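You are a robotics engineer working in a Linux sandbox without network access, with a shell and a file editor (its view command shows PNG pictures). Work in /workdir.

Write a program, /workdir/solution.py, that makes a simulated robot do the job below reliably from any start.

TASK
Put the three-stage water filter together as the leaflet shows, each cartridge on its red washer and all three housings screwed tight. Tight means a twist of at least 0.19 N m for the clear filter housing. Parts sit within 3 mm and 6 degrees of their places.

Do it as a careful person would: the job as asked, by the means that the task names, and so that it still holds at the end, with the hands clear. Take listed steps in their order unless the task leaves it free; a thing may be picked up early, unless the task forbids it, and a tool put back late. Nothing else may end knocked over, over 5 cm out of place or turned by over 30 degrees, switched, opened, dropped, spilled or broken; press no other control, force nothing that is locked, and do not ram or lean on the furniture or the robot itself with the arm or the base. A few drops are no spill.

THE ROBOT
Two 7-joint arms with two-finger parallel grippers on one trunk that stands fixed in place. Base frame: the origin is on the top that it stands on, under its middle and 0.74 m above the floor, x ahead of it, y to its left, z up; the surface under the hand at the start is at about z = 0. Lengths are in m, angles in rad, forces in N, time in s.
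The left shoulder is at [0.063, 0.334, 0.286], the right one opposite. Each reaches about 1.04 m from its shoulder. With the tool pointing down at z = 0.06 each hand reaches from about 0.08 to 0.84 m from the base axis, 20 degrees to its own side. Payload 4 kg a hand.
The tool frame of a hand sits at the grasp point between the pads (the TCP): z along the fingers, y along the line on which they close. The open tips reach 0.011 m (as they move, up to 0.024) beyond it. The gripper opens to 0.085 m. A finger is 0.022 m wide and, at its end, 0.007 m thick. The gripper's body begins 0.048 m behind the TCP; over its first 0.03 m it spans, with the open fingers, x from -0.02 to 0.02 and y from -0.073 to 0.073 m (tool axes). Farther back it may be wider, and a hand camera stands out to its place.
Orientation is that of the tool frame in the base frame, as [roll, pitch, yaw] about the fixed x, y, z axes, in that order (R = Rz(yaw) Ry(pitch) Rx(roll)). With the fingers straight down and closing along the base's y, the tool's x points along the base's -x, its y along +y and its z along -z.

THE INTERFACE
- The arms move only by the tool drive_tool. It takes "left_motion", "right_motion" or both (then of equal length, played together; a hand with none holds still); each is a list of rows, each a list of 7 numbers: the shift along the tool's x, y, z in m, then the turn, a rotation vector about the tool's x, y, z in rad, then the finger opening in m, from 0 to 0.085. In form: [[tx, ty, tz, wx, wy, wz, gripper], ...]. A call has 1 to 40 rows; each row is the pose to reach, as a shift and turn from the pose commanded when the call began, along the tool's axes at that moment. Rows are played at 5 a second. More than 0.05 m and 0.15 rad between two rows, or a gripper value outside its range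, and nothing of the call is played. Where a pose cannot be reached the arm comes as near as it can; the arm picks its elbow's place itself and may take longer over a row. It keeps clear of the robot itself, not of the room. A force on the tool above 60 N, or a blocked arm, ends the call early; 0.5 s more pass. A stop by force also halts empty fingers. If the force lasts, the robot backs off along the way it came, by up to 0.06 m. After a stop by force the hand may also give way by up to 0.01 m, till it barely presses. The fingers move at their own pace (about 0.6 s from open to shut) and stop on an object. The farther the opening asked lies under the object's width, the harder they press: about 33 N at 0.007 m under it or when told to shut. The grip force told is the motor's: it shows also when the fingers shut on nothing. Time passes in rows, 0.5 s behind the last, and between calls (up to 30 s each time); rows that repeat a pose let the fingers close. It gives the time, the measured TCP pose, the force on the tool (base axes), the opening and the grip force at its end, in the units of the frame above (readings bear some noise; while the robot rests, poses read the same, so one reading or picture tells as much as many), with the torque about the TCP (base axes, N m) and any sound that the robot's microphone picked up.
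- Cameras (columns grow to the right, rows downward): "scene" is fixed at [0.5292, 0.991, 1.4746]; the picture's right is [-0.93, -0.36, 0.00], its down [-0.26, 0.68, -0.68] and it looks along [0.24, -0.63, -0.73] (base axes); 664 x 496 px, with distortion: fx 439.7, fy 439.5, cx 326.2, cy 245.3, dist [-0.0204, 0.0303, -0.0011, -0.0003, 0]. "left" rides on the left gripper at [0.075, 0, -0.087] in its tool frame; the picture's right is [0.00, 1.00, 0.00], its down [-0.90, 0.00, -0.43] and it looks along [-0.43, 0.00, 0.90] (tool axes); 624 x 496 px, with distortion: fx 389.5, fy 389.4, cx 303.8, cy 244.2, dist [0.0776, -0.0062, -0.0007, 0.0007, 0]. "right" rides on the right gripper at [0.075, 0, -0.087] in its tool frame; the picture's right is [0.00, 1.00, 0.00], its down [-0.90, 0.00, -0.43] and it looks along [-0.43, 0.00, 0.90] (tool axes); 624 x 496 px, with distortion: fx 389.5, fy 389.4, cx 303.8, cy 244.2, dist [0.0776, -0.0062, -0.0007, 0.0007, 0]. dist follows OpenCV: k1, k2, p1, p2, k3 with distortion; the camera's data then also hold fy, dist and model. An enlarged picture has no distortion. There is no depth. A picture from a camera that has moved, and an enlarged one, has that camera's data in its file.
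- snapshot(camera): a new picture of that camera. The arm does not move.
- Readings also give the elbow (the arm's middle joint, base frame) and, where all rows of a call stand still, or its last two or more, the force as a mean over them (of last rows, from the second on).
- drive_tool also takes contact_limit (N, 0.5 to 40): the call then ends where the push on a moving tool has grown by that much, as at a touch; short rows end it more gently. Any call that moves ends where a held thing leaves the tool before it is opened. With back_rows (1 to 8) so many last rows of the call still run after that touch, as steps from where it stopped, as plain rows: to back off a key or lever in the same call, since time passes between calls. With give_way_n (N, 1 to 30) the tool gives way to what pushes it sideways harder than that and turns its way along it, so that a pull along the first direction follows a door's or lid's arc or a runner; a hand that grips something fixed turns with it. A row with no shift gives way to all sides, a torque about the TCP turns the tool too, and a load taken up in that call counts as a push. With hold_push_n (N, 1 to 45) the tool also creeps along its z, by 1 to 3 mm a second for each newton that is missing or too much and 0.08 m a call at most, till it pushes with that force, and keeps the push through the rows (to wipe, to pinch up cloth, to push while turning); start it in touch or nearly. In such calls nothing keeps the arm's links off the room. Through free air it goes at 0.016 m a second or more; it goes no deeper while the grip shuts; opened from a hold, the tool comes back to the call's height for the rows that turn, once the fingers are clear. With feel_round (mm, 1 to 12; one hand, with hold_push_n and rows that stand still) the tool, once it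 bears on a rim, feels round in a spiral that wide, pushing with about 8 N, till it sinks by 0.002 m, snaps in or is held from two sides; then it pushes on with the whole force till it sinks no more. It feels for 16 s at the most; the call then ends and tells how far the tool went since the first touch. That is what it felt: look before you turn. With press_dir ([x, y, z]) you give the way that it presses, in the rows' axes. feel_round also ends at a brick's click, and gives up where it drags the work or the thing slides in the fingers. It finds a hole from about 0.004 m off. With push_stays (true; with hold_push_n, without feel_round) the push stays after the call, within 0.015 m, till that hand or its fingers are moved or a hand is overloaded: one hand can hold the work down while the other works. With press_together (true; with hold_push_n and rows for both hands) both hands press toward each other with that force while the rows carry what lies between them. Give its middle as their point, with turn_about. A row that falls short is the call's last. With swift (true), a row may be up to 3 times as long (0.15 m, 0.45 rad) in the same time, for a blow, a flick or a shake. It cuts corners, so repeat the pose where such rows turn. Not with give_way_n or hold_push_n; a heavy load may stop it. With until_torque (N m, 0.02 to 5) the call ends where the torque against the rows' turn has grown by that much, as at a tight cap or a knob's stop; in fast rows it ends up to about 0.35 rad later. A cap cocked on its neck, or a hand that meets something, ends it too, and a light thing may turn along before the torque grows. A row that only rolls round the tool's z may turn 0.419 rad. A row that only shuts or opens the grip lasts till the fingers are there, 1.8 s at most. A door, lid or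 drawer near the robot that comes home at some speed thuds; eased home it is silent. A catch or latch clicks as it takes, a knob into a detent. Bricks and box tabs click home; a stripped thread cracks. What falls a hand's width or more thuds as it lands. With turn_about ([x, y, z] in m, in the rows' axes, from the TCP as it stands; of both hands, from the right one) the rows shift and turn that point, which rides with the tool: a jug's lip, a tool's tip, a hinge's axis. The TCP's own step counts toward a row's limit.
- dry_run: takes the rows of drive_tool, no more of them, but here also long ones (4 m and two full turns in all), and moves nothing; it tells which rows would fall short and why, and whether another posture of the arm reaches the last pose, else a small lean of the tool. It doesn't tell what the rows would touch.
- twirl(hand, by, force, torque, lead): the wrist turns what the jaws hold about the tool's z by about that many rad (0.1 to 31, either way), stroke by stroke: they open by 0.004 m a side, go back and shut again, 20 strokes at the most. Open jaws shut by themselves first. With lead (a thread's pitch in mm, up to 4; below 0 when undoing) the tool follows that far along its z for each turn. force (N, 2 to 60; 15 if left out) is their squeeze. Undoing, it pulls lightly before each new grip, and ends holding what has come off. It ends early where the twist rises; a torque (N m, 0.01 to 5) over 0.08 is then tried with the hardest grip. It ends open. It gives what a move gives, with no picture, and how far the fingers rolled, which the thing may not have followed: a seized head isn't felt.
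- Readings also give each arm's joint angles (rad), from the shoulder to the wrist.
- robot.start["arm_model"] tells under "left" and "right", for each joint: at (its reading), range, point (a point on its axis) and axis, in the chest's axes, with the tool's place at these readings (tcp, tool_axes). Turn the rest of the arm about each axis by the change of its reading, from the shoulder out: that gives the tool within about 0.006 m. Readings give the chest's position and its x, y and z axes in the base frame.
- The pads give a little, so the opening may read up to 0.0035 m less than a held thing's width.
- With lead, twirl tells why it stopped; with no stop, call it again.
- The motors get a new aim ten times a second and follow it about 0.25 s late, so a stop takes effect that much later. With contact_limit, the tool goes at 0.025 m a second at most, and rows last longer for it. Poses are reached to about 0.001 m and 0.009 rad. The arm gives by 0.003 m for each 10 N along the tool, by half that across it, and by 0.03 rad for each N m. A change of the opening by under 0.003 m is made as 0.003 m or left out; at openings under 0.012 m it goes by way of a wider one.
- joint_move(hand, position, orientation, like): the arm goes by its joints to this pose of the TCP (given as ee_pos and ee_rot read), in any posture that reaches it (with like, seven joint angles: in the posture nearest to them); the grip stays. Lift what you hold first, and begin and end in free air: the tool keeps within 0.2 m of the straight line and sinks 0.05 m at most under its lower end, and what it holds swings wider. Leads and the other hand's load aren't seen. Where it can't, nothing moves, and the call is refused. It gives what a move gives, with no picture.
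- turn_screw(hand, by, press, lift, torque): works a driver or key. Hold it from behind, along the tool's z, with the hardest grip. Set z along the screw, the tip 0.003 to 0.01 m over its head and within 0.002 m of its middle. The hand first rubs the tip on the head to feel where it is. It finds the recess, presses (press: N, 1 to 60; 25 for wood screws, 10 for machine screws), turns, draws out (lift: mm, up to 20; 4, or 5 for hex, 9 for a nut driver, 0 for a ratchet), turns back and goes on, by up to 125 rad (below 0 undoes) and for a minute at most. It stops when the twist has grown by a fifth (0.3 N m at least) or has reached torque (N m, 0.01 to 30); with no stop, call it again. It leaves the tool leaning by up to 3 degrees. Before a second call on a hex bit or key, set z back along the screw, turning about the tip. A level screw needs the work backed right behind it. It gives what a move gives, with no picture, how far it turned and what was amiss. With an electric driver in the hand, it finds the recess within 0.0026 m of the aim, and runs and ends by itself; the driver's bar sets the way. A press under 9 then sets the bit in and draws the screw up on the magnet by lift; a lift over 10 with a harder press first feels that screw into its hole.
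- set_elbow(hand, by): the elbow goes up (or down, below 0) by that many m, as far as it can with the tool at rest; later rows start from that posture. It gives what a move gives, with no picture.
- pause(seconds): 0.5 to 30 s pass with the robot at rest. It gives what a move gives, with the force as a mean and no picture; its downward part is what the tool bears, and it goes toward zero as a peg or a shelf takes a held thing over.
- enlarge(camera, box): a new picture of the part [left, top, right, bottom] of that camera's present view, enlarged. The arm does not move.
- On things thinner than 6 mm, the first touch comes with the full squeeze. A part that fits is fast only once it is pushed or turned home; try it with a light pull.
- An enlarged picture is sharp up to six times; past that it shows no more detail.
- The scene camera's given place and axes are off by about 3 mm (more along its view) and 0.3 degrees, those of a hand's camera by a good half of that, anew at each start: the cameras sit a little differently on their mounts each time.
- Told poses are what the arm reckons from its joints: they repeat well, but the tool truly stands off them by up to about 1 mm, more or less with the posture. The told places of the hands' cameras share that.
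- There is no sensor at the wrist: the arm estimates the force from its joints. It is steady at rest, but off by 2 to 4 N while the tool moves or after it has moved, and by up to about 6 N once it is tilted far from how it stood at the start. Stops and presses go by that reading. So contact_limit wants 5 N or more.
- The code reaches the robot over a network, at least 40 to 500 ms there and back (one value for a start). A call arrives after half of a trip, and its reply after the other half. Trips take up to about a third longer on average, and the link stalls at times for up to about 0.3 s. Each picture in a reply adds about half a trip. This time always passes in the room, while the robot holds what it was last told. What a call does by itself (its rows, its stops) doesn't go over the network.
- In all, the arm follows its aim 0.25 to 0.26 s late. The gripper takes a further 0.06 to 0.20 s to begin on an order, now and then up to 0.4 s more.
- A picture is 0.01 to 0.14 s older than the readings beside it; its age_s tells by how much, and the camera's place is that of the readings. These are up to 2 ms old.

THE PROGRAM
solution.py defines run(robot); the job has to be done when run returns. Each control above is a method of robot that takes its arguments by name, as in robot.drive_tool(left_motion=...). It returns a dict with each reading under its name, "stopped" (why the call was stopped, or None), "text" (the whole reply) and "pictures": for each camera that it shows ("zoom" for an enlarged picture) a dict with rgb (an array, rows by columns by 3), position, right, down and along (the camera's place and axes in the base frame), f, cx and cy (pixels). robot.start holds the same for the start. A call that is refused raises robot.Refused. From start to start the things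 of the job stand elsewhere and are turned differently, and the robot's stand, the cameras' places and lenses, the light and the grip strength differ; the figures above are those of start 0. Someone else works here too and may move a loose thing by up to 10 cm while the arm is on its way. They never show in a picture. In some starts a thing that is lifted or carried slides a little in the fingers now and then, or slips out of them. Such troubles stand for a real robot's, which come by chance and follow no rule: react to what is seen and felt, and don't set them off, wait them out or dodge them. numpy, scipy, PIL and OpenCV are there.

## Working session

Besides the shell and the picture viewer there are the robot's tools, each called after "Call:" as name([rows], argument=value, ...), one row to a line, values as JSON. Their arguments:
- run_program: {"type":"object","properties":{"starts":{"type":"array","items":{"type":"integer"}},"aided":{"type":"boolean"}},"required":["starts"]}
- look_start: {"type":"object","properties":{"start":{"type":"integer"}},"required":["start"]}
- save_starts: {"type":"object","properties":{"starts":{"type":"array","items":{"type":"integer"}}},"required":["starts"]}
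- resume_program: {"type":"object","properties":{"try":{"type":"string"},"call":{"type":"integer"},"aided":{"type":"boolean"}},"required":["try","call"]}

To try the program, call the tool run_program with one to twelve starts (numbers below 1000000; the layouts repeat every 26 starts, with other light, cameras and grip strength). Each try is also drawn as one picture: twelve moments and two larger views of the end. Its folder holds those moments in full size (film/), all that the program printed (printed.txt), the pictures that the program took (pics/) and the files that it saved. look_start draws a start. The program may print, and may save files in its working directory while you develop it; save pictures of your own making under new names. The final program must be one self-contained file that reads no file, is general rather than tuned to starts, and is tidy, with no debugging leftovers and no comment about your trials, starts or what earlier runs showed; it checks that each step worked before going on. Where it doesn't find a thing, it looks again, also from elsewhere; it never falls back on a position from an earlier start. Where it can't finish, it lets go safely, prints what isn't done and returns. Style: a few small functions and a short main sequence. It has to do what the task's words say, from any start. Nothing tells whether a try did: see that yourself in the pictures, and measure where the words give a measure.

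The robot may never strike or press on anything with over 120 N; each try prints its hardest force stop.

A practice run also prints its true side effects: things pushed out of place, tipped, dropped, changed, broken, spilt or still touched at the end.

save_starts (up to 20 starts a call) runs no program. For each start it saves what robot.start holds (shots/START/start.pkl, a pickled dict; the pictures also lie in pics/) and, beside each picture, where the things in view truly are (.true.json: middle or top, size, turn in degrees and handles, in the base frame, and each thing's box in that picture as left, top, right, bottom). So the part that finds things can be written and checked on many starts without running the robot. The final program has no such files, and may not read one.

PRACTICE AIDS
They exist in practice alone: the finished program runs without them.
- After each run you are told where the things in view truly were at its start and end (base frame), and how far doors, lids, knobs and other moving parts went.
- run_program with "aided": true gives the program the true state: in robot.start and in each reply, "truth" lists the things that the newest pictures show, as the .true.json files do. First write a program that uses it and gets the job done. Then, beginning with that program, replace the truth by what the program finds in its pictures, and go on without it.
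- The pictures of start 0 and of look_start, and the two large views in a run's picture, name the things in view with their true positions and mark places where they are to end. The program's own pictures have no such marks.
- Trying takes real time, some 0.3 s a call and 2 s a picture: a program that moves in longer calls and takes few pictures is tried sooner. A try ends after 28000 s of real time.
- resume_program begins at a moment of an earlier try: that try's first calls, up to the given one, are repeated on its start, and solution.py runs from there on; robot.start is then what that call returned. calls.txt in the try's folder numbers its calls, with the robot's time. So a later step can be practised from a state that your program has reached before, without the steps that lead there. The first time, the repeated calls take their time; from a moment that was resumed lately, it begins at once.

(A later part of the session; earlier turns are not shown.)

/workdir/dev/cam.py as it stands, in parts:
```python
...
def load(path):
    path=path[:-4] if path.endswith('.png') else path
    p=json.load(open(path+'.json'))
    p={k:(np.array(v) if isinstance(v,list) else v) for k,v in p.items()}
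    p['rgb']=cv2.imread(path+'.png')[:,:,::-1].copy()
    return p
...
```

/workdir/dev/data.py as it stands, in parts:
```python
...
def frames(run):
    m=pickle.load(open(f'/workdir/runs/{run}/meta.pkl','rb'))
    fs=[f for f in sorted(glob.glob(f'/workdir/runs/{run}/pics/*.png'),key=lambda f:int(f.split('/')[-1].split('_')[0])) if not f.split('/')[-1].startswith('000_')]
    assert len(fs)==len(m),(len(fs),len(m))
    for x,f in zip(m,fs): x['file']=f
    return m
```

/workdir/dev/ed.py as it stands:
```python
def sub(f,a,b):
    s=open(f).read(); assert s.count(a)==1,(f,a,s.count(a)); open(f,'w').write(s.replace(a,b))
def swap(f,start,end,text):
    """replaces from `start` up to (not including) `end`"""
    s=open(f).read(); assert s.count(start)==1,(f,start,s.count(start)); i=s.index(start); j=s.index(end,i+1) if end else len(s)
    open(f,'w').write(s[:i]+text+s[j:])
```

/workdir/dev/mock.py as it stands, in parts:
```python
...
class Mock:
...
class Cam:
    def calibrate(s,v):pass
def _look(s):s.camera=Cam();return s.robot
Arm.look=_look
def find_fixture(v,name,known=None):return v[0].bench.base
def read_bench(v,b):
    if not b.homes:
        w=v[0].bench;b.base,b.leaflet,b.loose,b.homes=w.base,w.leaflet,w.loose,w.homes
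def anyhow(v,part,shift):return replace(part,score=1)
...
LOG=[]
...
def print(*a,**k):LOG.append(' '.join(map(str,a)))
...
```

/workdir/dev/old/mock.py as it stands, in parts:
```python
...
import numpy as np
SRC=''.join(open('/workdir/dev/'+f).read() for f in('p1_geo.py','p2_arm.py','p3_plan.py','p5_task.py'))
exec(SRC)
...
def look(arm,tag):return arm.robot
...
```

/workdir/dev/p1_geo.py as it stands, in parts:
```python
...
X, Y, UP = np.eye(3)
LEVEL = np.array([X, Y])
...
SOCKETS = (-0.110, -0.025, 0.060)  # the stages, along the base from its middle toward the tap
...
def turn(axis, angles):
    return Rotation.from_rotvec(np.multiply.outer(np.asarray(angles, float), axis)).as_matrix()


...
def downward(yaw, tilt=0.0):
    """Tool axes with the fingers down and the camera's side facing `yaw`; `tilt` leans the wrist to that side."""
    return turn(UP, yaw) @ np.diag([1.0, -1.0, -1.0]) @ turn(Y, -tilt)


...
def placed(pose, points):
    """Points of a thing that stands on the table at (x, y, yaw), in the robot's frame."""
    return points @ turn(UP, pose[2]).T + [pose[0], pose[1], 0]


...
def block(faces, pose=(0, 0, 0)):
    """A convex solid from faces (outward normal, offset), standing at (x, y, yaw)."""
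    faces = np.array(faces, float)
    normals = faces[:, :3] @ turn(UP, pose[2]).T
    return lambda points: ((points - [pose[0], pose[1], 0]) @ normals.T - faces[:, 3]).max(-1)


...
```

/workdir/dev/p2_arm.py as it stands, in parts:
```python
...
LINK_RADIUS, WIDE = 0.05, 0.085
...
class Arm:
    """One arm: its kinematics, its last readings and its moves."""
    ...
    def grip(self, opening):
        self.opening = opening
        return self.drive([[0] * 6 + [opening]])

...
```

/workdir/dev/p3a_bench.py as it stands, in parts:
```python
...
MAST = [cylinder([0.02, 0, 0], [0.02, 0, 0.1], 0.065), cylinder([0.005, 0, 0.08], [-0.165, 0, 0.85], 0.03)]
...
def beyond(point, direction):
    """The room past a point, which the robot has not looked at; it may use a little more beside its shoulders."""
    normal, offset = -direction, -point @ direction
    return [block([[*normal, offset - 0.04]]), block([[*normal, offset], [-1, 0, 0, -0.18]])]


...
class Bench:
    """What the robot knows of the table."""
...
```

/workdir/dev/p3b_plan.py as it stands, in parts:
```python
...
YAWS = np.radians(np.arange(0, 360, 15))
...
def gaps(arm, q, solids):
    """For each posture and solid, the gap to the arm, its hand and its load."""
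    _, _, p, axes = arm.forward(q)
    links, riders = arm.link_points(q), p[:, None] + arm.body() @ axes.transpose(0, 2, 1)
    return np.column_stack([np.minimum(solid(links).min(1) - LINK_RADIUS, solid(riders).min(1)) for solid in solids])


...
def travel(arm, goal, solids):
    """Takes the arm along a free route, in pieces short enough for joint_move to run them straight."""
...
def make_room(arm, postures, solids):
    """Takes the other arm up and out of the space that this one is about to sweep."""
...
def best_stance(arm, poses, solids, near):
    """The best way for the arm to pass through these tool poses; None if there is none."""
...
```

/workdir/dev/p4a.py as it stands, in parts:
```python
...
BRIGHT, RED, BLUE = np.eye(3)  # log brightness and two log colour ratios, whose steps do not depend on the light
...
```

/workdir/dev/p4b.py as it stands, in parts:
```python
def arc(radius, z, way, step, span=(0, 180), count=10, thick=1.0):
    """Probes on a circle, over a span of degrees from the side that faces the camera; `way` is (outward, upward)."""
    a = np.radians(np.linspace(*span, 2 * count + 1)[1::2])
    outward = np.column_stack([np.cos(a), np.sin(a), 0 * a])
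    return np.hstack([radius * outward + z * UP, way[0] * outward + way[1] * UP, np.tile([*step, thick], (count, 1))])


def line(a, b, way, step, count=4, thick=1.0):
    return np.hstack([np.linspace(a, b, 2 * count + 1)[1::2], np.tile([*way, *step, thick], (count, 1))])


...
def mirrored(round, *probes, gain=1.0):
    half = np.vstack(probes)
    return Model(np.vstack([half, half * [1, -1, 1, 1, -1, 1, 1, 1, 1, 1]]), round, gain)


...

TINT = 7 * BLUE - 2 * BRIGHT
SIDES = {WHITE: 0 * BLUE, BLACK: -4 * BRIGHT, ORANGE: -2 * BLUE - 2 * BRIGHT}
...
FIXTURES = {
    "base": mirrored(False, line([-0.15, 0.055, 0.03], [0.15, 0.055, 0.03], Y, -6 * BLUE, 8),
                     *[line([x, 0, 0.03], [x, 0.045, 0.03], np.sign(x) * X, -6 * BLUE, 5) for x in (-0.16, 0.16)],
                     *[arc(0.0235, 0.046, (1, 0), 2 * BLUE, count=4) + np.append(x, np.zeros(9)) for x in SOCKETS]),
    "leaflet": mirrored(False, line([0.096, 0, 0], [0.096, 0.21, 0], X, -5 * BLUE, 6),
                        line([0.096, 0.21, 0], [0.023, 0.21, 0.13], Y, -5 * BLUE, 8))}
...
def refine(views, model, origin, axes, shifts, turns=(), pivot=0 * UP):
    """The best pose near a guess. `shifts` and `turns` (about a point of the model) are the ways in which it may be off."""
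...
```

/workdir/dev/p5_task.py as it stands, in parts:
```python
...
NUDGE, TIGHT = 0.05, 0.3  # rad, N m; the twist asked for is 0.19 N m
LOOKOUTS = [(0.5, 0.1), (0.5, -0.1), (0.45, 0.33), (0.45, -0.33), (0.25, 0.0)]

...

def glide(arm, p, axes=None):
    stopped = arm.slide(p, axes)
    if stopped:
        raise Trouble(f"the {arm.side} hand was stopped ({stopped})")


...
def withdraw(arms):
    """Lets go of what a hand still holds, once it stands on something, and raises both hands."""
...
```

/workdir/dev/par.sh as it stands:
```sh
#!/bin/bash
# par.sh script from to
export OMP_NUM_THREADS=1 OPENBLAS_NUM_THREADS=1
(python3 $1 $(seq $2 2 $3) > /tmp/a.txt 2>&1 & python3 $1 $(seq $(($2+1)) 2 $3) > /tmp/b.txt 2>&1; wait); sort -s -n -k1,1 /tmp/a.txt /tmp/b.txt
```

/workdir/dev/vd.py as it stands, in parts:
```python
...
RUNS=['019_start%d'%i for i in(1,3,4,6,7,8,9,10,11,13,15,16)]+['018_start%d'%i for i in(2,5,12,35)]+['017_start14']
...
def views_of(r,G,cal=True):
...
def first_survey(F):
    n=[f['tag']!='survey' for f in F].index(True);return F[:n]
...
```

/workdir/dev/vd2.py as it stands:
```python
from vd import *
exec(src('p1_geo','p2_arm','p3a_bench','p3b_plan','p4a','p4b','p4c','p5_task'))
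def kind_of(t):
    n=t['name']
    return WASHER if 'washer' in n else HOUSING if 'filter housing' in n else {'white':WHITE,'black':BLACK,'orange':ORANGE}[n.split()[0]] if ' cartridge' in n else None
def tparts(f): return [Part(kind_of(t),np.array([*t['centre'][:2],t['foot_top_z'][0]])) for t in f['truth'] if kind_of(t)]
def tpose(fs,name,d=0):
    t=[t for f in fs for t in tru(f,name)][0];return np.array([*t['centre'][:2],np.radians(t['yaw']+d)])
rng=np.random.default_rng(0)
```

```bash
cd /workdir/dev; python3 - <<'EOF'
from ed import *
swap('p4b.py','    "base": mirrored','    "leaflet"','''    "base": mirrored(False, line([-0.15, 0.055, 0.037], [0.15, 0.055, 0.037], Y, PAPER, 8),
                     *[line([x, 0, 0.037], [x, 0.045, 0.037], np.sign(x) * X, PAPER, 5) for x in (-0.16, 0.16)],
                     *[arc(0.0235, 0.046, (1, 0), -3 * BRIGHT, count=4) + np.append(x, np.zeros(9)) for x in SOCKETS]),
''')
sub('p4b.py','TINT = 7 * BLUE - 2 * BRIGHT','TINT, PAPER = 7 * BLUE - 2 * BRIGHT, 4 * BRIGHT - 8 * BLUE')
EOF
cat > r3.py <<'EOF'
from vd2 import *
for r in('023_start22','023_start23','023_start24','023_start25'):
    for f in data.frames(r):
        if f['tag']=='survey' and f['side']=='left':print(r,f['t'],f['q'])
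S=[(r,first_survey(views_of(r,globals()))) for r in RUNS[::2]]
for pl in(-5*BLUE,-8*BLUE,2*BRIGHT-8*BLUE):
    M=mirrored(False, line([0.096, 0, 0], [0.096, 0.21, 0], X, pl, 6),line([0.096, 0.21, 0], [0.023, 0.21, 0.13], Y, pl, 8))
    out=[]
    for r,F in S:
        V=[f['view'] for f in F];T=tpose(F,'leaflet',-90)
        a=refine(V,M,np.append(T[:2],0),turn(UP,T[2]),.018*LEVEL,[.1*UP]);out.append([a.score,np.linalg.norm(a.origin[:2]-T[:2])*1e3])
    print(np.array(out).T)
EOF
python3 r3.py; python3 - <<'EOF'
import pickle
for s in (22,23,24,25):
    print(pickle.load(open(f'/workdir/shots/{s}/start.pkl','rb'))['left_joint angles'])
EOF
```

```text
023_start22 9.7 [ 0.6  -0.02  0.12  1.62  0.    1.55  2.66]
023_start22 15.8 [ 0.55 -0.03  0.07  1.62  0.    1.55  1.09]
023_start22 21.8 [ 0.5  -0.02  0.02  1.62 -0.    1.55 -0.47]
023_start22 27.8 [ 0.46 -0.03 -0.02  1.62  0.    1.55 -2.05]
023_start22 280.4 [ 0.56 -0.03  0.07  1.62  0.    1.54 -2.05]
023_start22 286.4 [ 0.56 -0.03  0.08  1.62  0.    1.55 -0.48]
023_start22 292.5 [ 0.57 -0.03  0.09  1.62  0.    1.55  1.09]
023_start22 298.5 [ 0.58 -0.02  0.1   1.62 -0.    1.55  2.66]
023_start23 8.2 [ 0.56 -0.03  0.09  1.62 -0.    1.55  2.67]
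023_start23 13.6 [ 0.52 -0.03  0.04  1.62  0.    1.55  1.09]
023_start23 19.0 [ 0.47 -0.02 -0.01  1.62 -0.    1.55 -0.48]
023_start23 24.3 [ 0.42 -0.02 -0.05  1.62 -0.    1.55 -2.04]
023_start23 273.2 [ 0.55 -0.02  0.07  1.62 -0.    1.55  2.66]
023_start23 278.7 [ 0.5  -0.02  0.03  1.62 -0.    1.55  1.09]
023_start23 284.1 [ 0.46 -0.02 -0.02  1.61  0.    1.55 -0.48]
023_start23 289.4 [ 0.42 -0.02 -0.06  1.61 -0.    1.55 -2.04]
023_start24 7.8 [ 0.58 -0.02  0.11  1.62 -0.    1.55  2.67]
023_start24 13.2 [ 0.54 -0.02  0.06  1.62  0.    1.55  1.1 ]
023_start24 18.8 [ 0.49 -0.02  0.02  1.62 -0.    1.55 -0.47]
023_start24 24.3 [ 0.45 -0.02 -0.03  1.62  0.    1.55 -2.05]
023_start24 255.2 [ 1.86 -0.1   1.25  1.62  0.1   1.56 -2.19]
023_start24 260.6 [ 1.96 -0.14  1.31  1.62  0.13  1.56 -0.66]
023_start24 266.2 [ 1.93 -0.13  1.29  1.62  0.12  1.56  0.92]
023_start24 271.7 [ 1.98 -0.15  1.3   1.62  0.15  1.56  2.46]
023_start25 8.3 [ 0.55 -0.02  0.08  1.61 -0.    1.55  2.66]
023_start25 14.1 [ 0.51 -0.03  0.03  1.62  0.    1.55  1.09]
023_start25 19.9 [ 0.46 -0.02 -0.01  1.62 -0.    1.55 -0.48]
023_start25 25.7 [ 0.42 -0.02 -0.06  1.61  0.    1.55 -2.05]
023_start25 278.7 [ 0.48 -0.03  0.    1.62  0.    1.54 -2.05]
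023_start25 284.5 [ 0.49 -0.03  0.01  1.62  0.    1.55 -0.48]
023_start25 290.3 [ 0.5  -0.03  0.02  1.62  0.    1.55  1.08]
023_start25 296.2 [ 0.51 -0.03  0.03  1.62 -0.    1.55  2.66]
[[0.55 0.54 0.55 0.54 0.56 0.6  0.49 0.69 0.56]
 [0.5  0.95 0.48 2.58 2.07 0.4  1.38 0.65 1.29]]
[[0.72 0.69 0.71 0.72 0.73 0.76 0.65 0.87 0.73]
 [0.4  1.   0.54 2.59 2.08 0.3  1.43 0.69 0.65]]
[[0.79 0.87 0.83 0.83 0.83 0.93 0.79 0.96 0.92]
 [1.14 0.87 0.96 1.48 1.21 0.14 0.69 1.12 0.81]]
[0.653, 0.644, 0.222, 1.014, -0.133, 1.496, 2.677]
[0.665, 0.48, 0.003, 1.038, 0.0, 1.623, 2.478]
[0.693, 0.49, 0.038, 1.025, -0.017, 1.627, 2.48]
[0.663, 0.48, 0.0, 1.038, 0.0, 1.621, 2.478]
```

```bash
cd /workdir/dev; python3 - <<'EOF'
from ed import *
sub('p4b.py','TINT, PAPER = 7 * BLUE - 2 * BRIGHT, 4 * BRIGHT - 8 * BLUE','TINT, PAPER = 7 * BLUE - 2 * BRIGHT, 3 * BRIGHT - 8 * BLUE')
swap('p4b.py','    "leaflet": mirrored','FINGERS','''    "leaflet": mirrored(False, line([0.096, 0, 0], [0.096, 0.21, 0], X, PAPER, 6), line([0.096, 0.21, 0], [0.023, 0.21, 0.13], Y, PAPER, 8))}
''')
swap('p5_task.py','LOOKOUTS = ','def glide','''LOOKOUTS = np.array([(0.33, 0.19), (0.33, -0.19), (0.5, 0.1), (0.5, -0.1), (0.45, 0.33), (0.45, -0.33), (0.25, 0), (0.4, 0.55), (0.4, -0.55)])


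def unexplored(arms, bench):
    """What the arms keep out of till the table has been looked at: all that is low, or far to one side."""
    solids = MAST + [block([[0, 0, 1, 0.28]])]
    for arm in arms:
        past_base = 0 if bench.base is None else 0.5 + bench.base[1] * arm.outward[1]
        solids += beyond(max(0.33, arm.p @ arm.outward + 0.1, past_base) * arm.outward, arm.outward)
    return solids


def look_round(arms, bench, place):
    """Pictures of the table from high over a place, with the wrist turned to four sides."""
    arm, solids, views = arms[int(place[1] < 0)], bench.solids() if bench.homes else unexplored(arms, bench), []
    stance = best_stance(arm, [(np.array([max(place[0], 0.25), place[1], 0.39]), downward(0))], solids, arm.q)
    if not stance:
        return []
    rolls = np.sort((stance.q[6] + YAWS[::6] + np.pi) % (2 * np.pi) - np.pi).clip(-2.9, 2.9)[::1 if arm.q[6] < 0 else -1]
    postures = np.column_stack([np.tile(stance.q[:6], (4, 1)), rolls])
    if gaps(arm, postures, solids).min() < 0.005:
        return []
    make_room(arm, [stance.q], solids)
    arm.grip(WIDE)
    for q in postures:
        travel(arm, q, solids)
        views.append(arm.look())
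    arm.camera.calibrate(views)
    return views


def survey(arms, bench):
    """Looks over the middle of the table and past both ends of the base, and from more places while something is missing."""
    first, second = LOOKOUTS[:2][np.argsort([abs(arm.p[1]) for arm in arms])]
    views = look_round(arms, bench, first)
    for place in [second, *LOOKOUTS[2:]]:
        views += look_round(arms, bench, place)
        try:
            bench.base = find_fixture(views, "base", bench.base)
            for end in placed(bench.base, np.outer([-0.3, 0.3], X))[:, :2]:
                if all(np.linalg.norm(view.p[:2] - end) > 0.2 for view in views):
                    views += look_round(arms, bench, end)
            return read_bench(views, bench)
        except Trouble as trouble:
            missing = trouble
    raise missing


''')
sub('mock.py','''def _look(s):s.camera=Cam();return s.robot''','''class V:pass
def _look(s):s.camera=Cam();v=V();v.bench=s.robot.bench;v.p=s.p;return v''')
sub('mock.py','''    if not b.homes:
''','''    LOG.append(len(v))
    if not b.homes:
''')
EOF
cat > m2.py <<'EOF'
from mock import *
import mock
from builtins import print
for n in map(int,sys.argv[1:]):
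    m=Mock(n);arms=[Arm(m,'left'),Arm(m,'right')];arms[0].other,arms[1].other=arms[::-1];b=Bench();mock.LOG.clear()
    withdraw(arms);survey(arms,b);q=[a.q.copy() for a in arms];t=m.t;survey(arms,b)
    n2=[len(look_round(arms,b,p)) for p in LOOKOUTS]
    print(n,mock.LOG,round(t),q[0][:3],q[1][:3],n2)
EOF
./par.sh m2.py 0 25
```

```text
Traceback (most recent call last):
  File "/workdir/dev/m2.py", line 6, in <module>
    withdraw(arms);survey(arms,b);q=[a.q.copy() for a in arms];t=m.t;survey(arms,b)
                   ~~~~~~^^^^^^^^
  File "<string>", line 819, in survey
  File "<string>", line 810, in look_round
  File "<string>", line 394, in travel
mock.Trouble: no free way for the left arm
Traceback (most recent call last):
  File "/workdir/dev/m2.py", line 6, in <module>
    withdraw(arms);survey(arms,b);q=[a.q.copy() for a in arms];t=m.t;survey(arms,b)
                   ~~~~~~^^^^^^^^
  File "<string>", line 819, in survey
  File "<string>", line 810, in look_round
  File "<string>", line 394, in travel
mock.Trouble: no free way for the left arm
```

```bash
cd /workdir/dev && ls && wc -l p*.py && cat p1_geo.py p2_arm.py
```

```text
aid.py
build.sh
cal.py
cal2.py
cam.py
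data.py
drop.py
e1.py
e2.py
e3.py
e4.py
e5.py
e6.py
e7.py
e8.py
e9.py
ed.py
g1.py
g2.py
g3.py
inject.py
kin.py
layouts.pkl
layouts.py
lib0.py
log.py
m1.py
m2.py
mock.py
mont.py
old
p1_geo.py
p2_arm.py
p3a_bench.py
p3b_plan.py
p4a.py
p4b.py
p4c.py
p5_task.py
par.sh
r1.py
r2.py
r3.py
s1.py
seed1.py
shifts.pkl
t1.py
t2.py
t3.py
t4.py
t5.py
v1.py
v10.py
v11.py
v12.py
v13.py
v14.py
v2.py
v3.py
v4.py
v5.py
v6.py
v7.py
v8.py
v9.py
vd.py
vd2.py
w1.py
w2.py
w3.py
w4.py
w5.py
w6.py
w7.py
w8.py
w9.py
x1.py
  147 p1_geo.py
  138 p2_arm.py
   59 p3a_bench.py
  170 p3b_plan.py
   56 p4a.py
  112 p4b.py
   96 p4c.py
  267 p5_task.py
 1045 total
"""Assembles the three-stage water filter: washers, cartridges, then the housings, screwed tight."""
from collections import Counter, namedtuple
from dataclasses import dataclass, field, replace
from itertools import product

import cv2
import numpy as np
from scipy.spatial.transform import Rotation

X, Y, UP = np.eye(3)
LEVEL = np.array([X, Y])

# Sizes in m. A part sits on its socket with its foot at the height `seat`, and waits at `rest`. It clears all that is
# there `entry` higher up, and has caught on something if it stops more than `snag` short. It is gripped `depth` under its
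# top and `pad` from the fingertips, which come down `play` wider.
Kind = namedtuple("Kind", "name radius height seat rest entry snag depth pad play", defaults=[0.0] * 6)
WASHER = Kind("washer", 0.020, 0.005, 0.052, 0.013, 0.035, 0.009, 0.0025, 0.004, 0.010)
WHITE, BLACK, ORANGE = (Kind(colour + " cartridge", 0.020, 0.100, 0.057, 0.004, 0.028, 0.005, 0.015, 0.015, 0.018)
                        for colour in ("white", "black", "orange"))
HOUSING = Kind("housing", 0.028, 0.122, 0.049, 0.004, 0.123, 0.002, 0.015, 0.015, 0.018)
SOCKET = Kind("socket", 0.024, 0.032, 0.040)
SOCKETS = (-0.110, -0.025, 0.060)  # the stages, along the base from its middle toward the tap
BASE_TOP, PITCH, THREAD = 0.040, 0.003, 3 * 2 * np.pi
# The leaflet's steps, as (kind, stage)
STEPS = [(WASHER, 0), (WASHER, 1), (WASHER, 2), (WHITE, 0), (BLACK, 1), (ORANGE, 2), (HOUSING, 2), (HOUSING, 1), (HOUSING, 0)]


class Trouble(Exception):
    """A step did not work out."""


# ---------------------------------------------------------------- geometry

def unit(v):
    return v / np.linalg.norm(v, axis=-1, keepdims=True)


def turn(axis, angles):
    return Rotation.from_rotvec(np.multiply.outer(np.asarray(angles, float), axis)).as_matrix()


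def leaning(axis, start=UP):
    """The least turn that takes the direction `start` to this axis."""
    return Rotation.align_vectors([axis], [start])[0].as_matrix()


def heading(v):
    return np.arctan2(v[1], v[0])


def downward(yaw, tilt=0.0):
    """Tool axes with the fingers down and the camera's side facing `yaw`; `tilt` leans the wrist to that side."""
    return turn(UP, yaw) @ np.diag([1.0, -1.0, -1.0]) @ turn(Y, -tilt)


def circle(radius, z, count):
    a = np.arange(count) * 2 * np.pi / count
    return np.column_stack([radius * np.cos(a), radius * np.sin(a), np.full(count, z)])


def placed(pose, points):
    """Points of a thing that stands on the table at (x, y, yaw), in the robot's frame."""
    return points @ turn(UP, pose[2]).T + [pose[0], pose[1], 0]


def cylinder(a, b, radius):
    """A solid, given as its function of distance."""
    a, b = np.asarray(a, float), np.asarray(b, float)
    axis, half = unit(b - a), np.linalg.norm(b - a) / 2

    def distance(points):
        offset = points - (a + b) / 2
        along = offset @ axis
        side = np.sqrt(np.maximum((offset ** 2).sum(-1) - along ** 2, 0)) - radius
        end = np.abs(along) - half
        return np.hypot(np.maximum(side, 0), np.maximum(end, 0)) + np.minimum(np.maximum(side, end), 0)
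    return distance


def block(faces, pose=(0, 0, 0)):
    """A convex solid from faces (outward normal, offset), standing at (x, y, yaw)."""
    faces = np.array(faces, float)
    normals = faces[:, :3] @ turn(UP, pose[2]).T
    return lambda points: ((points - [pose[0], pose[1], 0]) @ normals.T - faces[:, 3]).max(-1)


def box(low, high, pose):
    return block(np.column_stack([np.vstack([np.eye(3), -np.eye(3)]), np.append(high, np.negative(low))]), pose)


def tip_reach(opening):
    """How far the fingertips stand beyond the TCP."""
    return 0.024 - 0.0575 + np.sqrt(0.0575 ** 2 - (opening / 2 - 0.006) ** 2)


def finger_points(opening):
    """Points on one finger and its links, in tool axes."""
    y, tip = opening / 2, tip_reach(opening)
    profile = [(0.011, y, tip), (0.011, y + 0.007, tip), (0.011, y + 0.013, tip - 0.008), (0.011, y + 0.013, tip - 0.022),
               (0.014, y + 0.014, tip - 0.035), (0.014, y + 0.033, tip - 0.042), (0.019, y, tip - 0.055),
               (0.012, y / 2 + 0.051, tip / 2 - 0.05), (0.012, 0.070, -0.065)]
    return np.array([(a * x, y, z) for x, y, z in profile for a in (-1, 0, 1)])


def hand_points(opening):
    """Points on the gripper and its camera, in tool axes."""
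    half = np.vstack([finger_points(opening), [(x, 0.070, -0.083) for x in (-0.012, 0.012)],
                      [(x, 0.014, z) for x, z in ((0.05, -0.105), (0.064, -0.09), (0.089, -0.078), (0.1, -0.1))],
                      [(x, y, -0.137) for x in (0.05, 0.08) for y in (0.016, 0.047)]])
    return np.vstack([half, half * [1, -1, 1], circle(0.038, -0.098, 10), circle(0.038, -0.14, 10)])


@dataclass(eq=False)
class Part:
    """A part's pose, and how well it showed there."""
    kind: Kind
    foot: np.ndarray
    axis: np.ndarray = field(default_factory=UP.copy)
    score: float = 0.0

    @property
    def middle(self):
        return self.foot + self.kind.height / 2 * self.axis

    @property
    def at_rest(self):
        return abs(self.foot[2] - self.kind.rest) < 1e-6

    @property
    def lying(self):
        return self.axis[2] < 0.7

    def solid(self):
        return cylinder(self.foot, self.foot + self.kind.height * self.axis, self.kind.radius)

    def points(self, margin=0.0):
        heights = np.linspace(-margin, self.kind.height + margin, 2 + int(self.kind.height / 0.05))
        return self.foot + np.vstack([circle(self.kind.radius + margin, z, 12) for z in heights]) @ leaning(self.axis).T

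    def grasp_place(self, axes, depth):
        """Where the TCP is when the hand, turned to `axes`, grips it so far under its top."""
        return self.foot + (self.kind.height - depth) * self.axis - (tip_reach(2 * self.kind.radius) - self.kind.pad) * axes[:, 2]

    def carry(self, p, axes, target):
        """Where the tool pose (p, axes) goes when it moves with this part to the target's pose."""
        rotation = leaning(target.axis, self.axis)
        return target.foot + rotation @ (p - self.foot), rotation @ axes


# ---------------------------------------------------------------- the arms

LINK_RADIUS, WIDE = 0.05, 0.085
SWIVELS = np.radians(np.arange(-75, 76, 15))


def euler_zyz(axes):
    """Both sets of z, y, z joint angles that give these axes."""
    a = np.arctan2(axes[:, 1, 2], axes[:, 0, 2])
    b = np.arccos(np.clip(axes[:, 2, 2], -1, 1))
    c = np.arctan2(axes[:, 2, 1], -axes[:, 2, 0])
    return np.column_stack([a, b, c]), np.column_stack([a - np.copysign(np.pi, a), -b, c - np.copysign(np.pi, c)])


class Arm:
    """One arm: its kinematics, its last readings and its moves."""

    def __init__(self, robot, side):
        self.robot, self.side, self.outward = robot, side, Y if side == "left" else -Y
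        model, chest = robot.start["arm_model"][side], np.array(robot.start["chest position"])
        self.joints = list(zip(np.array(model["point"]) + chest, unit(np.array(model["axis"])), model["at"]))
        self.tool = np.array(model["tcp"]) + chest, np.array(model["tool_axes"]).T
        self.low, self.high = np.array(model["range"]).T
        points, axes, tcp, tool = (v[0] for v in self.forward(np.zeros(7)))
        self.signs, self.stretched = np.sign(axes.sum(1)), tool
        self.shoulder = np.append(points[0, :2], points[1, 2])
        self.lengths = np.diff([*points[[1, 3, 5], 2], tcp[2]])
        self.opening, self.load, self.other, self.camera = WIDE, None, None, None
        self.note(robot.start)

    def note(self, reply):
        """Takes over the readings of a reply; gives the reason if the call was stopped."""
        self.p = np.array(reply[self.side + "_ee_pos"])
        self.axes = Rotation.from_euler("xyz", reply[self.side + "_ee_rot"]).as_matrix()
        self.q = np.array(reply[self.side + "_joint angles"])
        self.width, self.twist = reply[self.side + "_width"], reply[self.side + "_wrist_torque"][2]
        return reply["stopped"]

    def forward(self, q):
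        """Joint points, joint axes, TCP and tool axes for rows of joint angles."""
        q = np.atleast_2d(q)
        rotation, shift, points, axes = np.tile(np.eye(3), (len(q), 1, 1)), np.zeros((len(q), 3)), [], []
        for (point, axis, at), angles in zip(self.joints, q.T):
            points.append(rotation @ point + shift)
            axes.append(rotation @ axis)
            rotation = rotation @ turn(axis, angles - at)
            shift = points[-1] - rotation @ point
        return np.stack(points, 1), np.stack(axes, 1), rotation @ self.tool[0] + shift, rotation @ self.tool[1]

    def postures(self, p, axes):
        """Rough joint angles for a tool pose, for each swing of the elbow; out of range where it is too far or near."""
        upper, fore, hand = self.lengths
        wrist = p - hand * axes[:, 2] - self.shoulder
        d = np.linalg.norm(wrist)
        bend = np.arccos(np.clip((d * d - upper ** 2 - fore ** 2) / (2 * upper * fore), -1, 1))
        lift = np.arctan2(fore * np.sin(bend), upper + fore * np.cos(bend))
        shoulder = turn(wrist / d, SWIVELS) @ turn(UP, heading(wrist)) @ turn(Y, np.arccos(wrist[2] / d) - lift)
        rest = (shoulder @ turn(Y, bend)).transpose(0, 2, 1) @ axes @ self.stretched.T
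        return self.signs * np.vstack([np.column_stack([a, np.full(len(a), bend), b])
                                       for a, b in product(euler_zyz(shoulder), euler_zyz(rest))])

    def follow(self, q, p, axes):
        """The joint angles near q that give a tool pose exactly."""
        for _ in range(4):
            points, hinges, tcp, tool = (v[0] for v in self.forward(q))
            error = np.append(p - tcp, Rotation.from_matrix(axes @ tool.T).as_rotvec())
            jacobian = np.hstack([np.cross(hinges, tcp - points), hinges])
            q = q + jacobian @ np.linalg.solve(jacobian.T @ jacobian + 1e-4 * np.eye(6), error)
        return q

    def slack(self, q):
        """How far the joints are from their ends, and the elbow from being stretched."""
        return np.minimum(np.minimum(q - self.low, self.high - q).min(-1), q[..., 3] - 0.35)

    def link_points(self, q):
        points, _, tcp, tool = self.forward(q)
        elbow, wrist = points[:, 3], points[:, 5]
        return np.stack([self.shoulder + s * (elbow - self.shoulder) for s in (0.75, 1)]
                        + [elbow + s * (wrist - elbow) for s in (0.25, 0.5, 0.75, 1)]
                        + [tcp - s * tool[:, :, 2] for s in (0.25, 0.2)], 1)

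    def body(self):
        return np.vstack([hand_points(self.width), *([self.load.points()] if self.load else [])])

    def hold(self, part):
        """Notes how a part sits between the fingers, which centre it."""
        self.load = Part(part.kind, (part.foot - self.p) @ self.axes * [1, 0, 1], unit(part.axis @ self.axes * [1, 0, 1]))

    def held(self):
        return Part(self.load.kind, self.p + self.axes @ self.load.foot, self.axes @ self.load.axis)

    def holds(self, kind):
        return self.opening < self.width - 0.003 and abs(self.width - 2 * kind.radius) < 0.006

    def column(self):
        return cylinder(self.shoulder * [1, 1, 0], self.shoulder + 0.05 * UP, LINK_RADIUS + 0.012)

    def solids(self, q):
        points, _, tcp, _ = (v[0] for v in self.forward(q))
        links = [(self.shoulder, points[3], LINK_RADIUS), (points[3], points[5], LINK_RADIUS), (points[5], tcp, 0.085)]
        return [self.column()] + [cylinder(a - 0.04 * unit(b - a), b + 0.04 * unit(b - a), r + 0.012) for a, b, r in links]

    def look(self):
        picture = self.robot.snapshot(camera=self.side)["pictures"][self.side]
        self.camera = self.camera or Camera(picture, self.p, self.axes)
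        return View(self.camera, picture["rgb"], self.p, self.axes, self.width)

    def drive(self, rows, **limits):
        rows = [[float(v) for v in row] for row in rows]
        return self.note(self.robot.drive_tool(**{self.side + "_motion": rows}, **limits))

    def slide(self, p, axes=None, step=0.03, **limits):
        """Moves the tool in a straight line; gives the reason if it was stopped."""
        shift = self.axes.T @ (p - self.p)
        twist = np.zeros(3) if axes is None else Rotation.from_matrix(self.axes.T @ axes).as_rotvec()
        count = int(np.clip(np.ceil(max(np.linalg.norm(shift) / step, np.linalg.norm(twist) / 0.12)), 1, 40))
        return self.drive([[*shift * i / count, *twist * i / count, self.opening] for i in range(1, count + 1)], **limits)

    def grip(self, opening):
        self.opening = opening
        return self.drive([[0] * 6 + [opening]])

    def spin(self, angle, down, **limits):
        """Turns the tool about one of its own directions, and follows the thread along it."""
        angles = np.linspace(0, angle, 2 + int(abs(angle) / (0.4 if down[2] > 0.999 else 0.14)))[1:]
        return self.drive([[*a * PITCH / (2 * np.pi) * down, *a * down, self.opening] for a in angles], **limits)

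    def swing(self, q):
        """Goes to a posture by the joints; gives the reason if it was stopped."""
        _, _, p, axes = (v[0] for v in self.forward(q))
        orientation = Rotation.from_matrix(axes).as_euler("xyz")
        try:
            return self.note(self.robot.joint_move(hand=self.side, position=p.tolist(),
                                                   orientation=orientation.tolist(), like=q.tolist()))
        except self.robot.Refused as refusal:
            return f"refused: {refusal}"
```

```bash
cd /workdir/dev && cat p3a_bench.py p3b_plan.py
```

```text
# ---------------------------------------------------------------- what stands where

MAST = [cylinder([0.02, 0, 0], [0.02, 0, 0.1], 0.065), cylinder([0.005, 0, 0.08], [-0.165, 0, 0.85], 0.03)]
PLATE = np.array(list(product((-0.16, 0.16), (-0.055, 0.055), (0, BASE_TOP))))
LEAFLET = np.array([(x, y, z) for x, z in ((0.1, 0), (-0.1, 0), (-0.05, 0.27)) for y in (-0.215, 0.215)])


def beyond(point, direction):
    """The room past a point, which the robot has not looked at; it may use a little more beside its shoulders."""
    normal, offset = -direction, -point @ direction
    return [block([[*normal, offset - 0.04]]), block([[*normal, offset], [-1, 0, 0, -0.18]])]


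@dataclass
class Bench:
    """What the robot knows of the table."""
    base: np.ndarray = None  # (x, y, yaw)
    leaflet: np.ndarray = None  # (x, y, yaw)
    loose: list = field(default_factory=list)
    homes: list = field(default_factory=list)  # the parts as they waited on their trays
    bumps: list = field(default_factory=list)  # solids where a fingertip met something unseen
    fitted: list = field(default_factory=list)  # the steps that are done
    turned: list = field(default_factory=lambda: [0.0] * 3)  # how far each housing is screwed on
    tight: list = field(default_factory=list)  # the stages that are screwed down

    def seated(self, kind, stage):
        sunk = PITCH * min(self.turned[stage], THREAD) / (2 * np.pi) if kind is HOUSING else 0
        return Part(kind, placed(self.base, np.array([SOCKETS[stage], 0, kind.seat - sunk])))

    def stack(self, stage):
        """The socket of a stage and what is fitted on it."""
        return [self.seated(kind, stage) for kind, s in [(SOCKET, stage)] + self.fitted if s == stage]

    def limits(self):
        """The room past the two trays."""
        housings, others = (np.mean([home.foot for home in self.homes if (home.kind is HOUSING) == flag], 0) * [1, 1, 0]
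                            for flag in (True, False))
        row = unit(others - housings)
        return beyond(others + 0.24 * row, row) + beyond(housings - 0.33 * row, -row)

    def furniture(self):
        leaflet = [[0, 1, 0, 0.215], [0, -1, 0, 0.215], [0.876, 0, 0.483, 0.089], [-0.985, 0, 0.171, 0.1], [0, 0, 1, 0.27]]
        return MAST + [box(PLATE[0], PLATE[-1], self.base), box([0.125, -0.063, 0], [0.139, 0.028, 0.213], self.base),
                       block(leaflet, self.leaflet)]

    def solids(self, *handled):
        """The table and all else to keep clear of, but for these parts and the stacks that they stand on."""
        stacks = [stack for stack in map(self.stack, range(3))
                  if all(np.linalg.norm((part.foot - stack[0].foot)[:2]) > 0.015 for part in handled)]
        parts = [part for part in sum(stacks, self.loose) if part not in handled]
        return [block([[0, 0, 1, 0]])] + self.furniture() + self.limits() + self.bumps + [part.solid() for part in parts]

    def free_homes(self, part):
        """Where a part may be set down, the nearest place first."""
        places = [Part(part.kind, home.foot) for home in self.homes if home.kind.rest == part.kind.rest]
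        free = [place for place in places if min(solid(place.points()).min() for solid in self.solids(part)[1:]) > 0.004]
        return sorted(free, key=lambda place: np.linalg.norm(place.foot - part.foot))


# ---------------------------------------------------------------- planning

YAWS = np.radians(np.arange(0, 360, 15))
TILTS = np.radians([0, 10, -10, 20, -20, 30, -30, -40])
LYING_TILTS = np.radians([45, -45, 60, -60, -75, -90])
LIFT, STROKE_OPENING = 0.12, 0.066
Stance = namedtuple("Stance", "cost p axes q")  # the tool's pose at the work, and the posture from which it comes there
Plan = namedtuple("Plan", "arm part target pick put")


def gaps(arm, q, solids):
    """For each posture and solid, the gap to the arm, its hand and its load."""
    _, _, p, axes = arm.forward(q)
    links, riders = arm.link_points(q), p[:, None] + arm.body() @ axes.transpose(0, 2, 1)
    return np.column_stack([np.minimum(solid(links).min(1) - LINK_RADIUS, solid(riders).min(1)) for solid in solids])


def route(arm, goal, solids):
    """Postures that lead from the present one to the goal in straight, free joint moves; none if none are found."""
    need = np.minimum(0.025, gaps(arm, np.array([arm.q, goal]), solids).min(0) - 0.003)

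    def free(a, b):
        q = np.linspace(a, b, 3 + int(np.abs(b - a) @ [30, 30, 20, 20, 12, 12, 4]))
        return all((gaps(arm, part, solids) >= need).all() for part in (q[::6], q))

    def shortened(path):
        last = next(i for i in range(len(path) - 1, 0, -1) if i == 1 or free(path[0], path[i]))
        return [path[last]] + (shortened(path[last:]) if last < len(path) - 1 else [])

    if free(arm.q, goal):
        return [goal]
    random, trees = np.random.default_rng(0), ([[arm.q]], [[goal]])
    vias = arm.q + random.random((1500, 1)) * (goal - arm.q) + random.normal(0, np.linspace(0.1, 0.8, 1500)[:, None], (1500, 7))
    for via in vias[(arm.slack(vias) > 0.05) & (gaps(arm, vias, solids) >= need).all(1)]:
        nearest = [min(tree, key=lambda path: np.linalg.norm(path[-1] - via)) for tree in trees]
        joined = [free(path[-1], via) for path in nearest]
        if all(joined):
            return shortened(nearest[0] + [via] + nearest[1][::-1])
        if any(joined):
            trees[joined[1]].append(nearest[joined[1]] + [via])
    return []


def travel(arm, goal, solids):
    """Takes the arm along a free route, in pieces short enough for joint_move to run them straight."""
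    start, ends = arm.q, route(arm, goal, solids + [arm.column()] + arm.other.solids(arm.other.q))
    if not ends:
        raise Trouble(f"no free way for the {arm.side} arm")
    for end in ends:
        pieces = int(np.ceil(max(np.abs(end - start)[:6].max(), 1e-3) / 0.9))
        for q in np.linspace(start, end, pieces + 1)[1:]:
            stopped = arm.swing(q)
            if stopped:
                raise Trouble(f"the {arm.side} arm was stopped on its way ({stopped})")
        start = end


def make_room(arm, postures, solids):
    """Takes the other arm up and out of the space that this one is about to sweep."""
    idle, options = arm.other, []
    swept = [solid for a, b in zip([arm.q] + postures, postures) for q in np.linspace(a, b, 3) for solid in arm.solids(q)]
    if gaps(idle, idle.q, swept).min() > 0.08:
        return
    for x, y, yaw in product((0.25, 0.4, 0.52), (0.12, 0.25, 0.4, 0.55, 0.66), YAWS[::6]):
        stance = best_stance(idle, [(x * X + y * idle.outward + 0.4 * UP, downward(yaw))], solids, idle.q)
        if stance and gaps(idle, stance.q, solids).min() > 0.01:
            options.append((stance.cost - 20 * min(gaps(idle, stance.q, swept).min(), 0.15), stance.q))
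    for _, q in sorted(options, key=lambda option: option[0])[:6]:
        if route(idle, q, solids + [idle.column()] + arm.solids(arm.q)):
            return travel(idle, q, solids)


def best_stance(arm, poses, solids, near):
    """The best way for the arm to pass through these tool poses; None if there is none."""
    q = np.array([arm.postures(p, axes) for p, axes in poses])
    slack = np.minimum(arm.slack(q).min(0), np.abs(q[..., 5]).min(0) + 0.1)
    steady = (np.abs(np.diff(q[..., :6], axis=0)) < 0.9).all((0, 2)) & (np.abs(np.diff(q[..., 6], axis=0)) < 2).all(0)
    usable = np.flatnonzero((slack > 0.06) & steady)
    if not len(usable):
        return None
    links = arm.link_points(q[:, usable].reshape(-1, 7)).reshape(len(poses), len(usable), -1, 3)
    gap = np.min([solid(links).min((0, 2)) for solid in solids + [arm.other.column()]], 0) - LINK_RADIUS
    cost = (6 * np.maximum(0.35 - slack[usable], 0) + 30 * np.maximum(0.05 - gap, 0) + 0.4 * np.abs(SWIVELS[usable % len(SWIVELS)])
            + 2 * np.maximum(np.abs(q[0, usable, 2]) - 1.3, 0) + np.abs(q[0, usable] - near) @ [0.1, 0.1, 0.1, 0.1, 0.1, 0.1, 0.05]
            + np.where(gap > 0.01, 0, np.inf))
    best = cost.argmin()
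    return Stance(cost[best], *poses[-1], q[0, usable[best]]) if gap[best] > 0.01 else None


def clearance(points, solids):
    return min(solid(points).min() for solid in solids)


def from_above(kind, axes):
    return [LIFT * UP]


def past_camera(kind, axes):
    """Shifts from a part's seat that lead to where the camera sees the socket past, or through, the part in the hand."""
    side = unit(axes[:, 0] * [1, 1, 0])
    aside = 0 if kind is HOUSING else 0.038 + 0.045 * axes[:, 2] @ side
    return [(kind.entry + rise) * UP - aside * side for rise in (0.04, 0)]


def work_stance(arm, part, grasp, way, solids, near):
    """The best stance for holding a part at its pose with a grasp (tilt, depth), coming by way(kind, axes)."""
    hand, outline, stances = hand_points(2 * part.kind.radius + part.kind.play), part.points(), []
    for axes in leaning(part.axis) @ downward(YAWS + heading(part.axis), grasp[0]):
        if abs(axes[2, 1]) > 0.1 or axes[2, 2] > 0.1:
            continue
        p, shifts = part.grasp_place(axes, grasp[1]), way(part.kind, axes)
        fingers = p + hand @ axes.T
        off_ground = fingers + np.outer(np.clip(outline[:, 2].min() + 0.012 - fingers[:, 2], 0, 0.016), UP)
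        gap = min([clearance(off_ground, solids + [arm.column(), arm.other.column()])]
                  + [clearance(np.vstack([fingers, outline]) + shift, solids) for shift in shifts])
        stance = gap > 0.003 and best_stance(arm, [(p + shift, axes) for shift in [*shifts, 0]], solids, near)
        if stance:
            stances.append(stance._replace(cost=stance.cost + 150 * max(0.012 - gap, 0) + 10 * max(0.04 - gap, 0)))
    return min(stances, key=lambda stance: stance.cost, default=None)


def grasps(part):
    """The ways to grip a part, as (tilt against its axis, depth under its top)."""
    if part.lying:
        return product(LYING_TILTS, part.kind.height * np.array([0.2, 0.33, 0.46]))
    return product(TILTS[:3] if part.kind is WASHER and not part.at_rest else TILTS, [part.kind.depth])


def plan_move(arms, bench, part, target, way):
    """The best arm and stances for taking a part to a target with one grasp; None if there are none."""
    lowest, best = np.inf, None
    for grasp, arm in product(grasps(part), arms):
        extra = 3 * abs(grasp[0])
        pick = extra < lowest and work_stance(arm, part, grasp, from_above, bench.solids(part), arm.q)
        put = pick and extra + pick.cost < lowest and work_stance(arm, target, grasp, way, bench.solids(part, target), pick.q)
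        if put and extra + pick.cost + put.cost < lowest:
            lowest, best = extra + pick.cost + put.cost, Plan(arm, part, target, pick, put)
    return best


def plan_fit(arms, bench, seat):
    """A plan that takes a part to its seat or else, as a toppled one needs, to a free place on its tray."""
    parts = sorted((part for part in bench.loose if part.kind is seat.kind), key=lambda part: np.linalg.norm(part.foot - seat.foot))
    moves = [(part, seat, past_camera) for part in parts if not part.lying]
    moves += [(part, home, from_above) for part in parts[::-1] for home in bench.free_homes(part)]
    for move in moves:
        plan = plan_move(arms, bench, *move)
        if plan:
            return plan
    raise Trouble(f"neither arm can take the {seat.kind.name} to its socket")


def plan_strokes(arms, bench, housing):
    """The arm that screws a housing down, the angle of its strokes and the stance at which they begin."""
    solids, columns, options = bench.solids(housing), [arm.column() for arm in arms], []
    p = housing.grasp_place(downward(0), HOUSING.depth)
    for tilt in TILTS[:3]:
        gap = np.array([clearance(p + hand_points(STROKE_OPENING) @ axes.T, solids + columns) for axes in downward(YAWS, tilt)])
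        for arm, steps, first in product(arms, (10, 8, 6, 4), range(len(YAWS))):
            sweep = first - np.arange(steps + 1)
            poses = [(p + rise * UP, downward(YAWS[i], tilt)) for rise, i in [(0.055, first), *product([0], sweep[::2])]]
            stance = gap[sweep].min() > 0.003 and best_stance(arm, poses, solids, arm.q)
            if stance:
                cost = stance.cost + 8 / steps + 150 * max(0.007 - gap[sweep].min(), 0)
                options.append((cost, arm, steps * YAWS[1], stance._replace(axes=poses[0][1])))
        if options:
            return min(options, key=lambda option: option[0])[1:]
    raise Trouble("neither arm can turn the housing")
```

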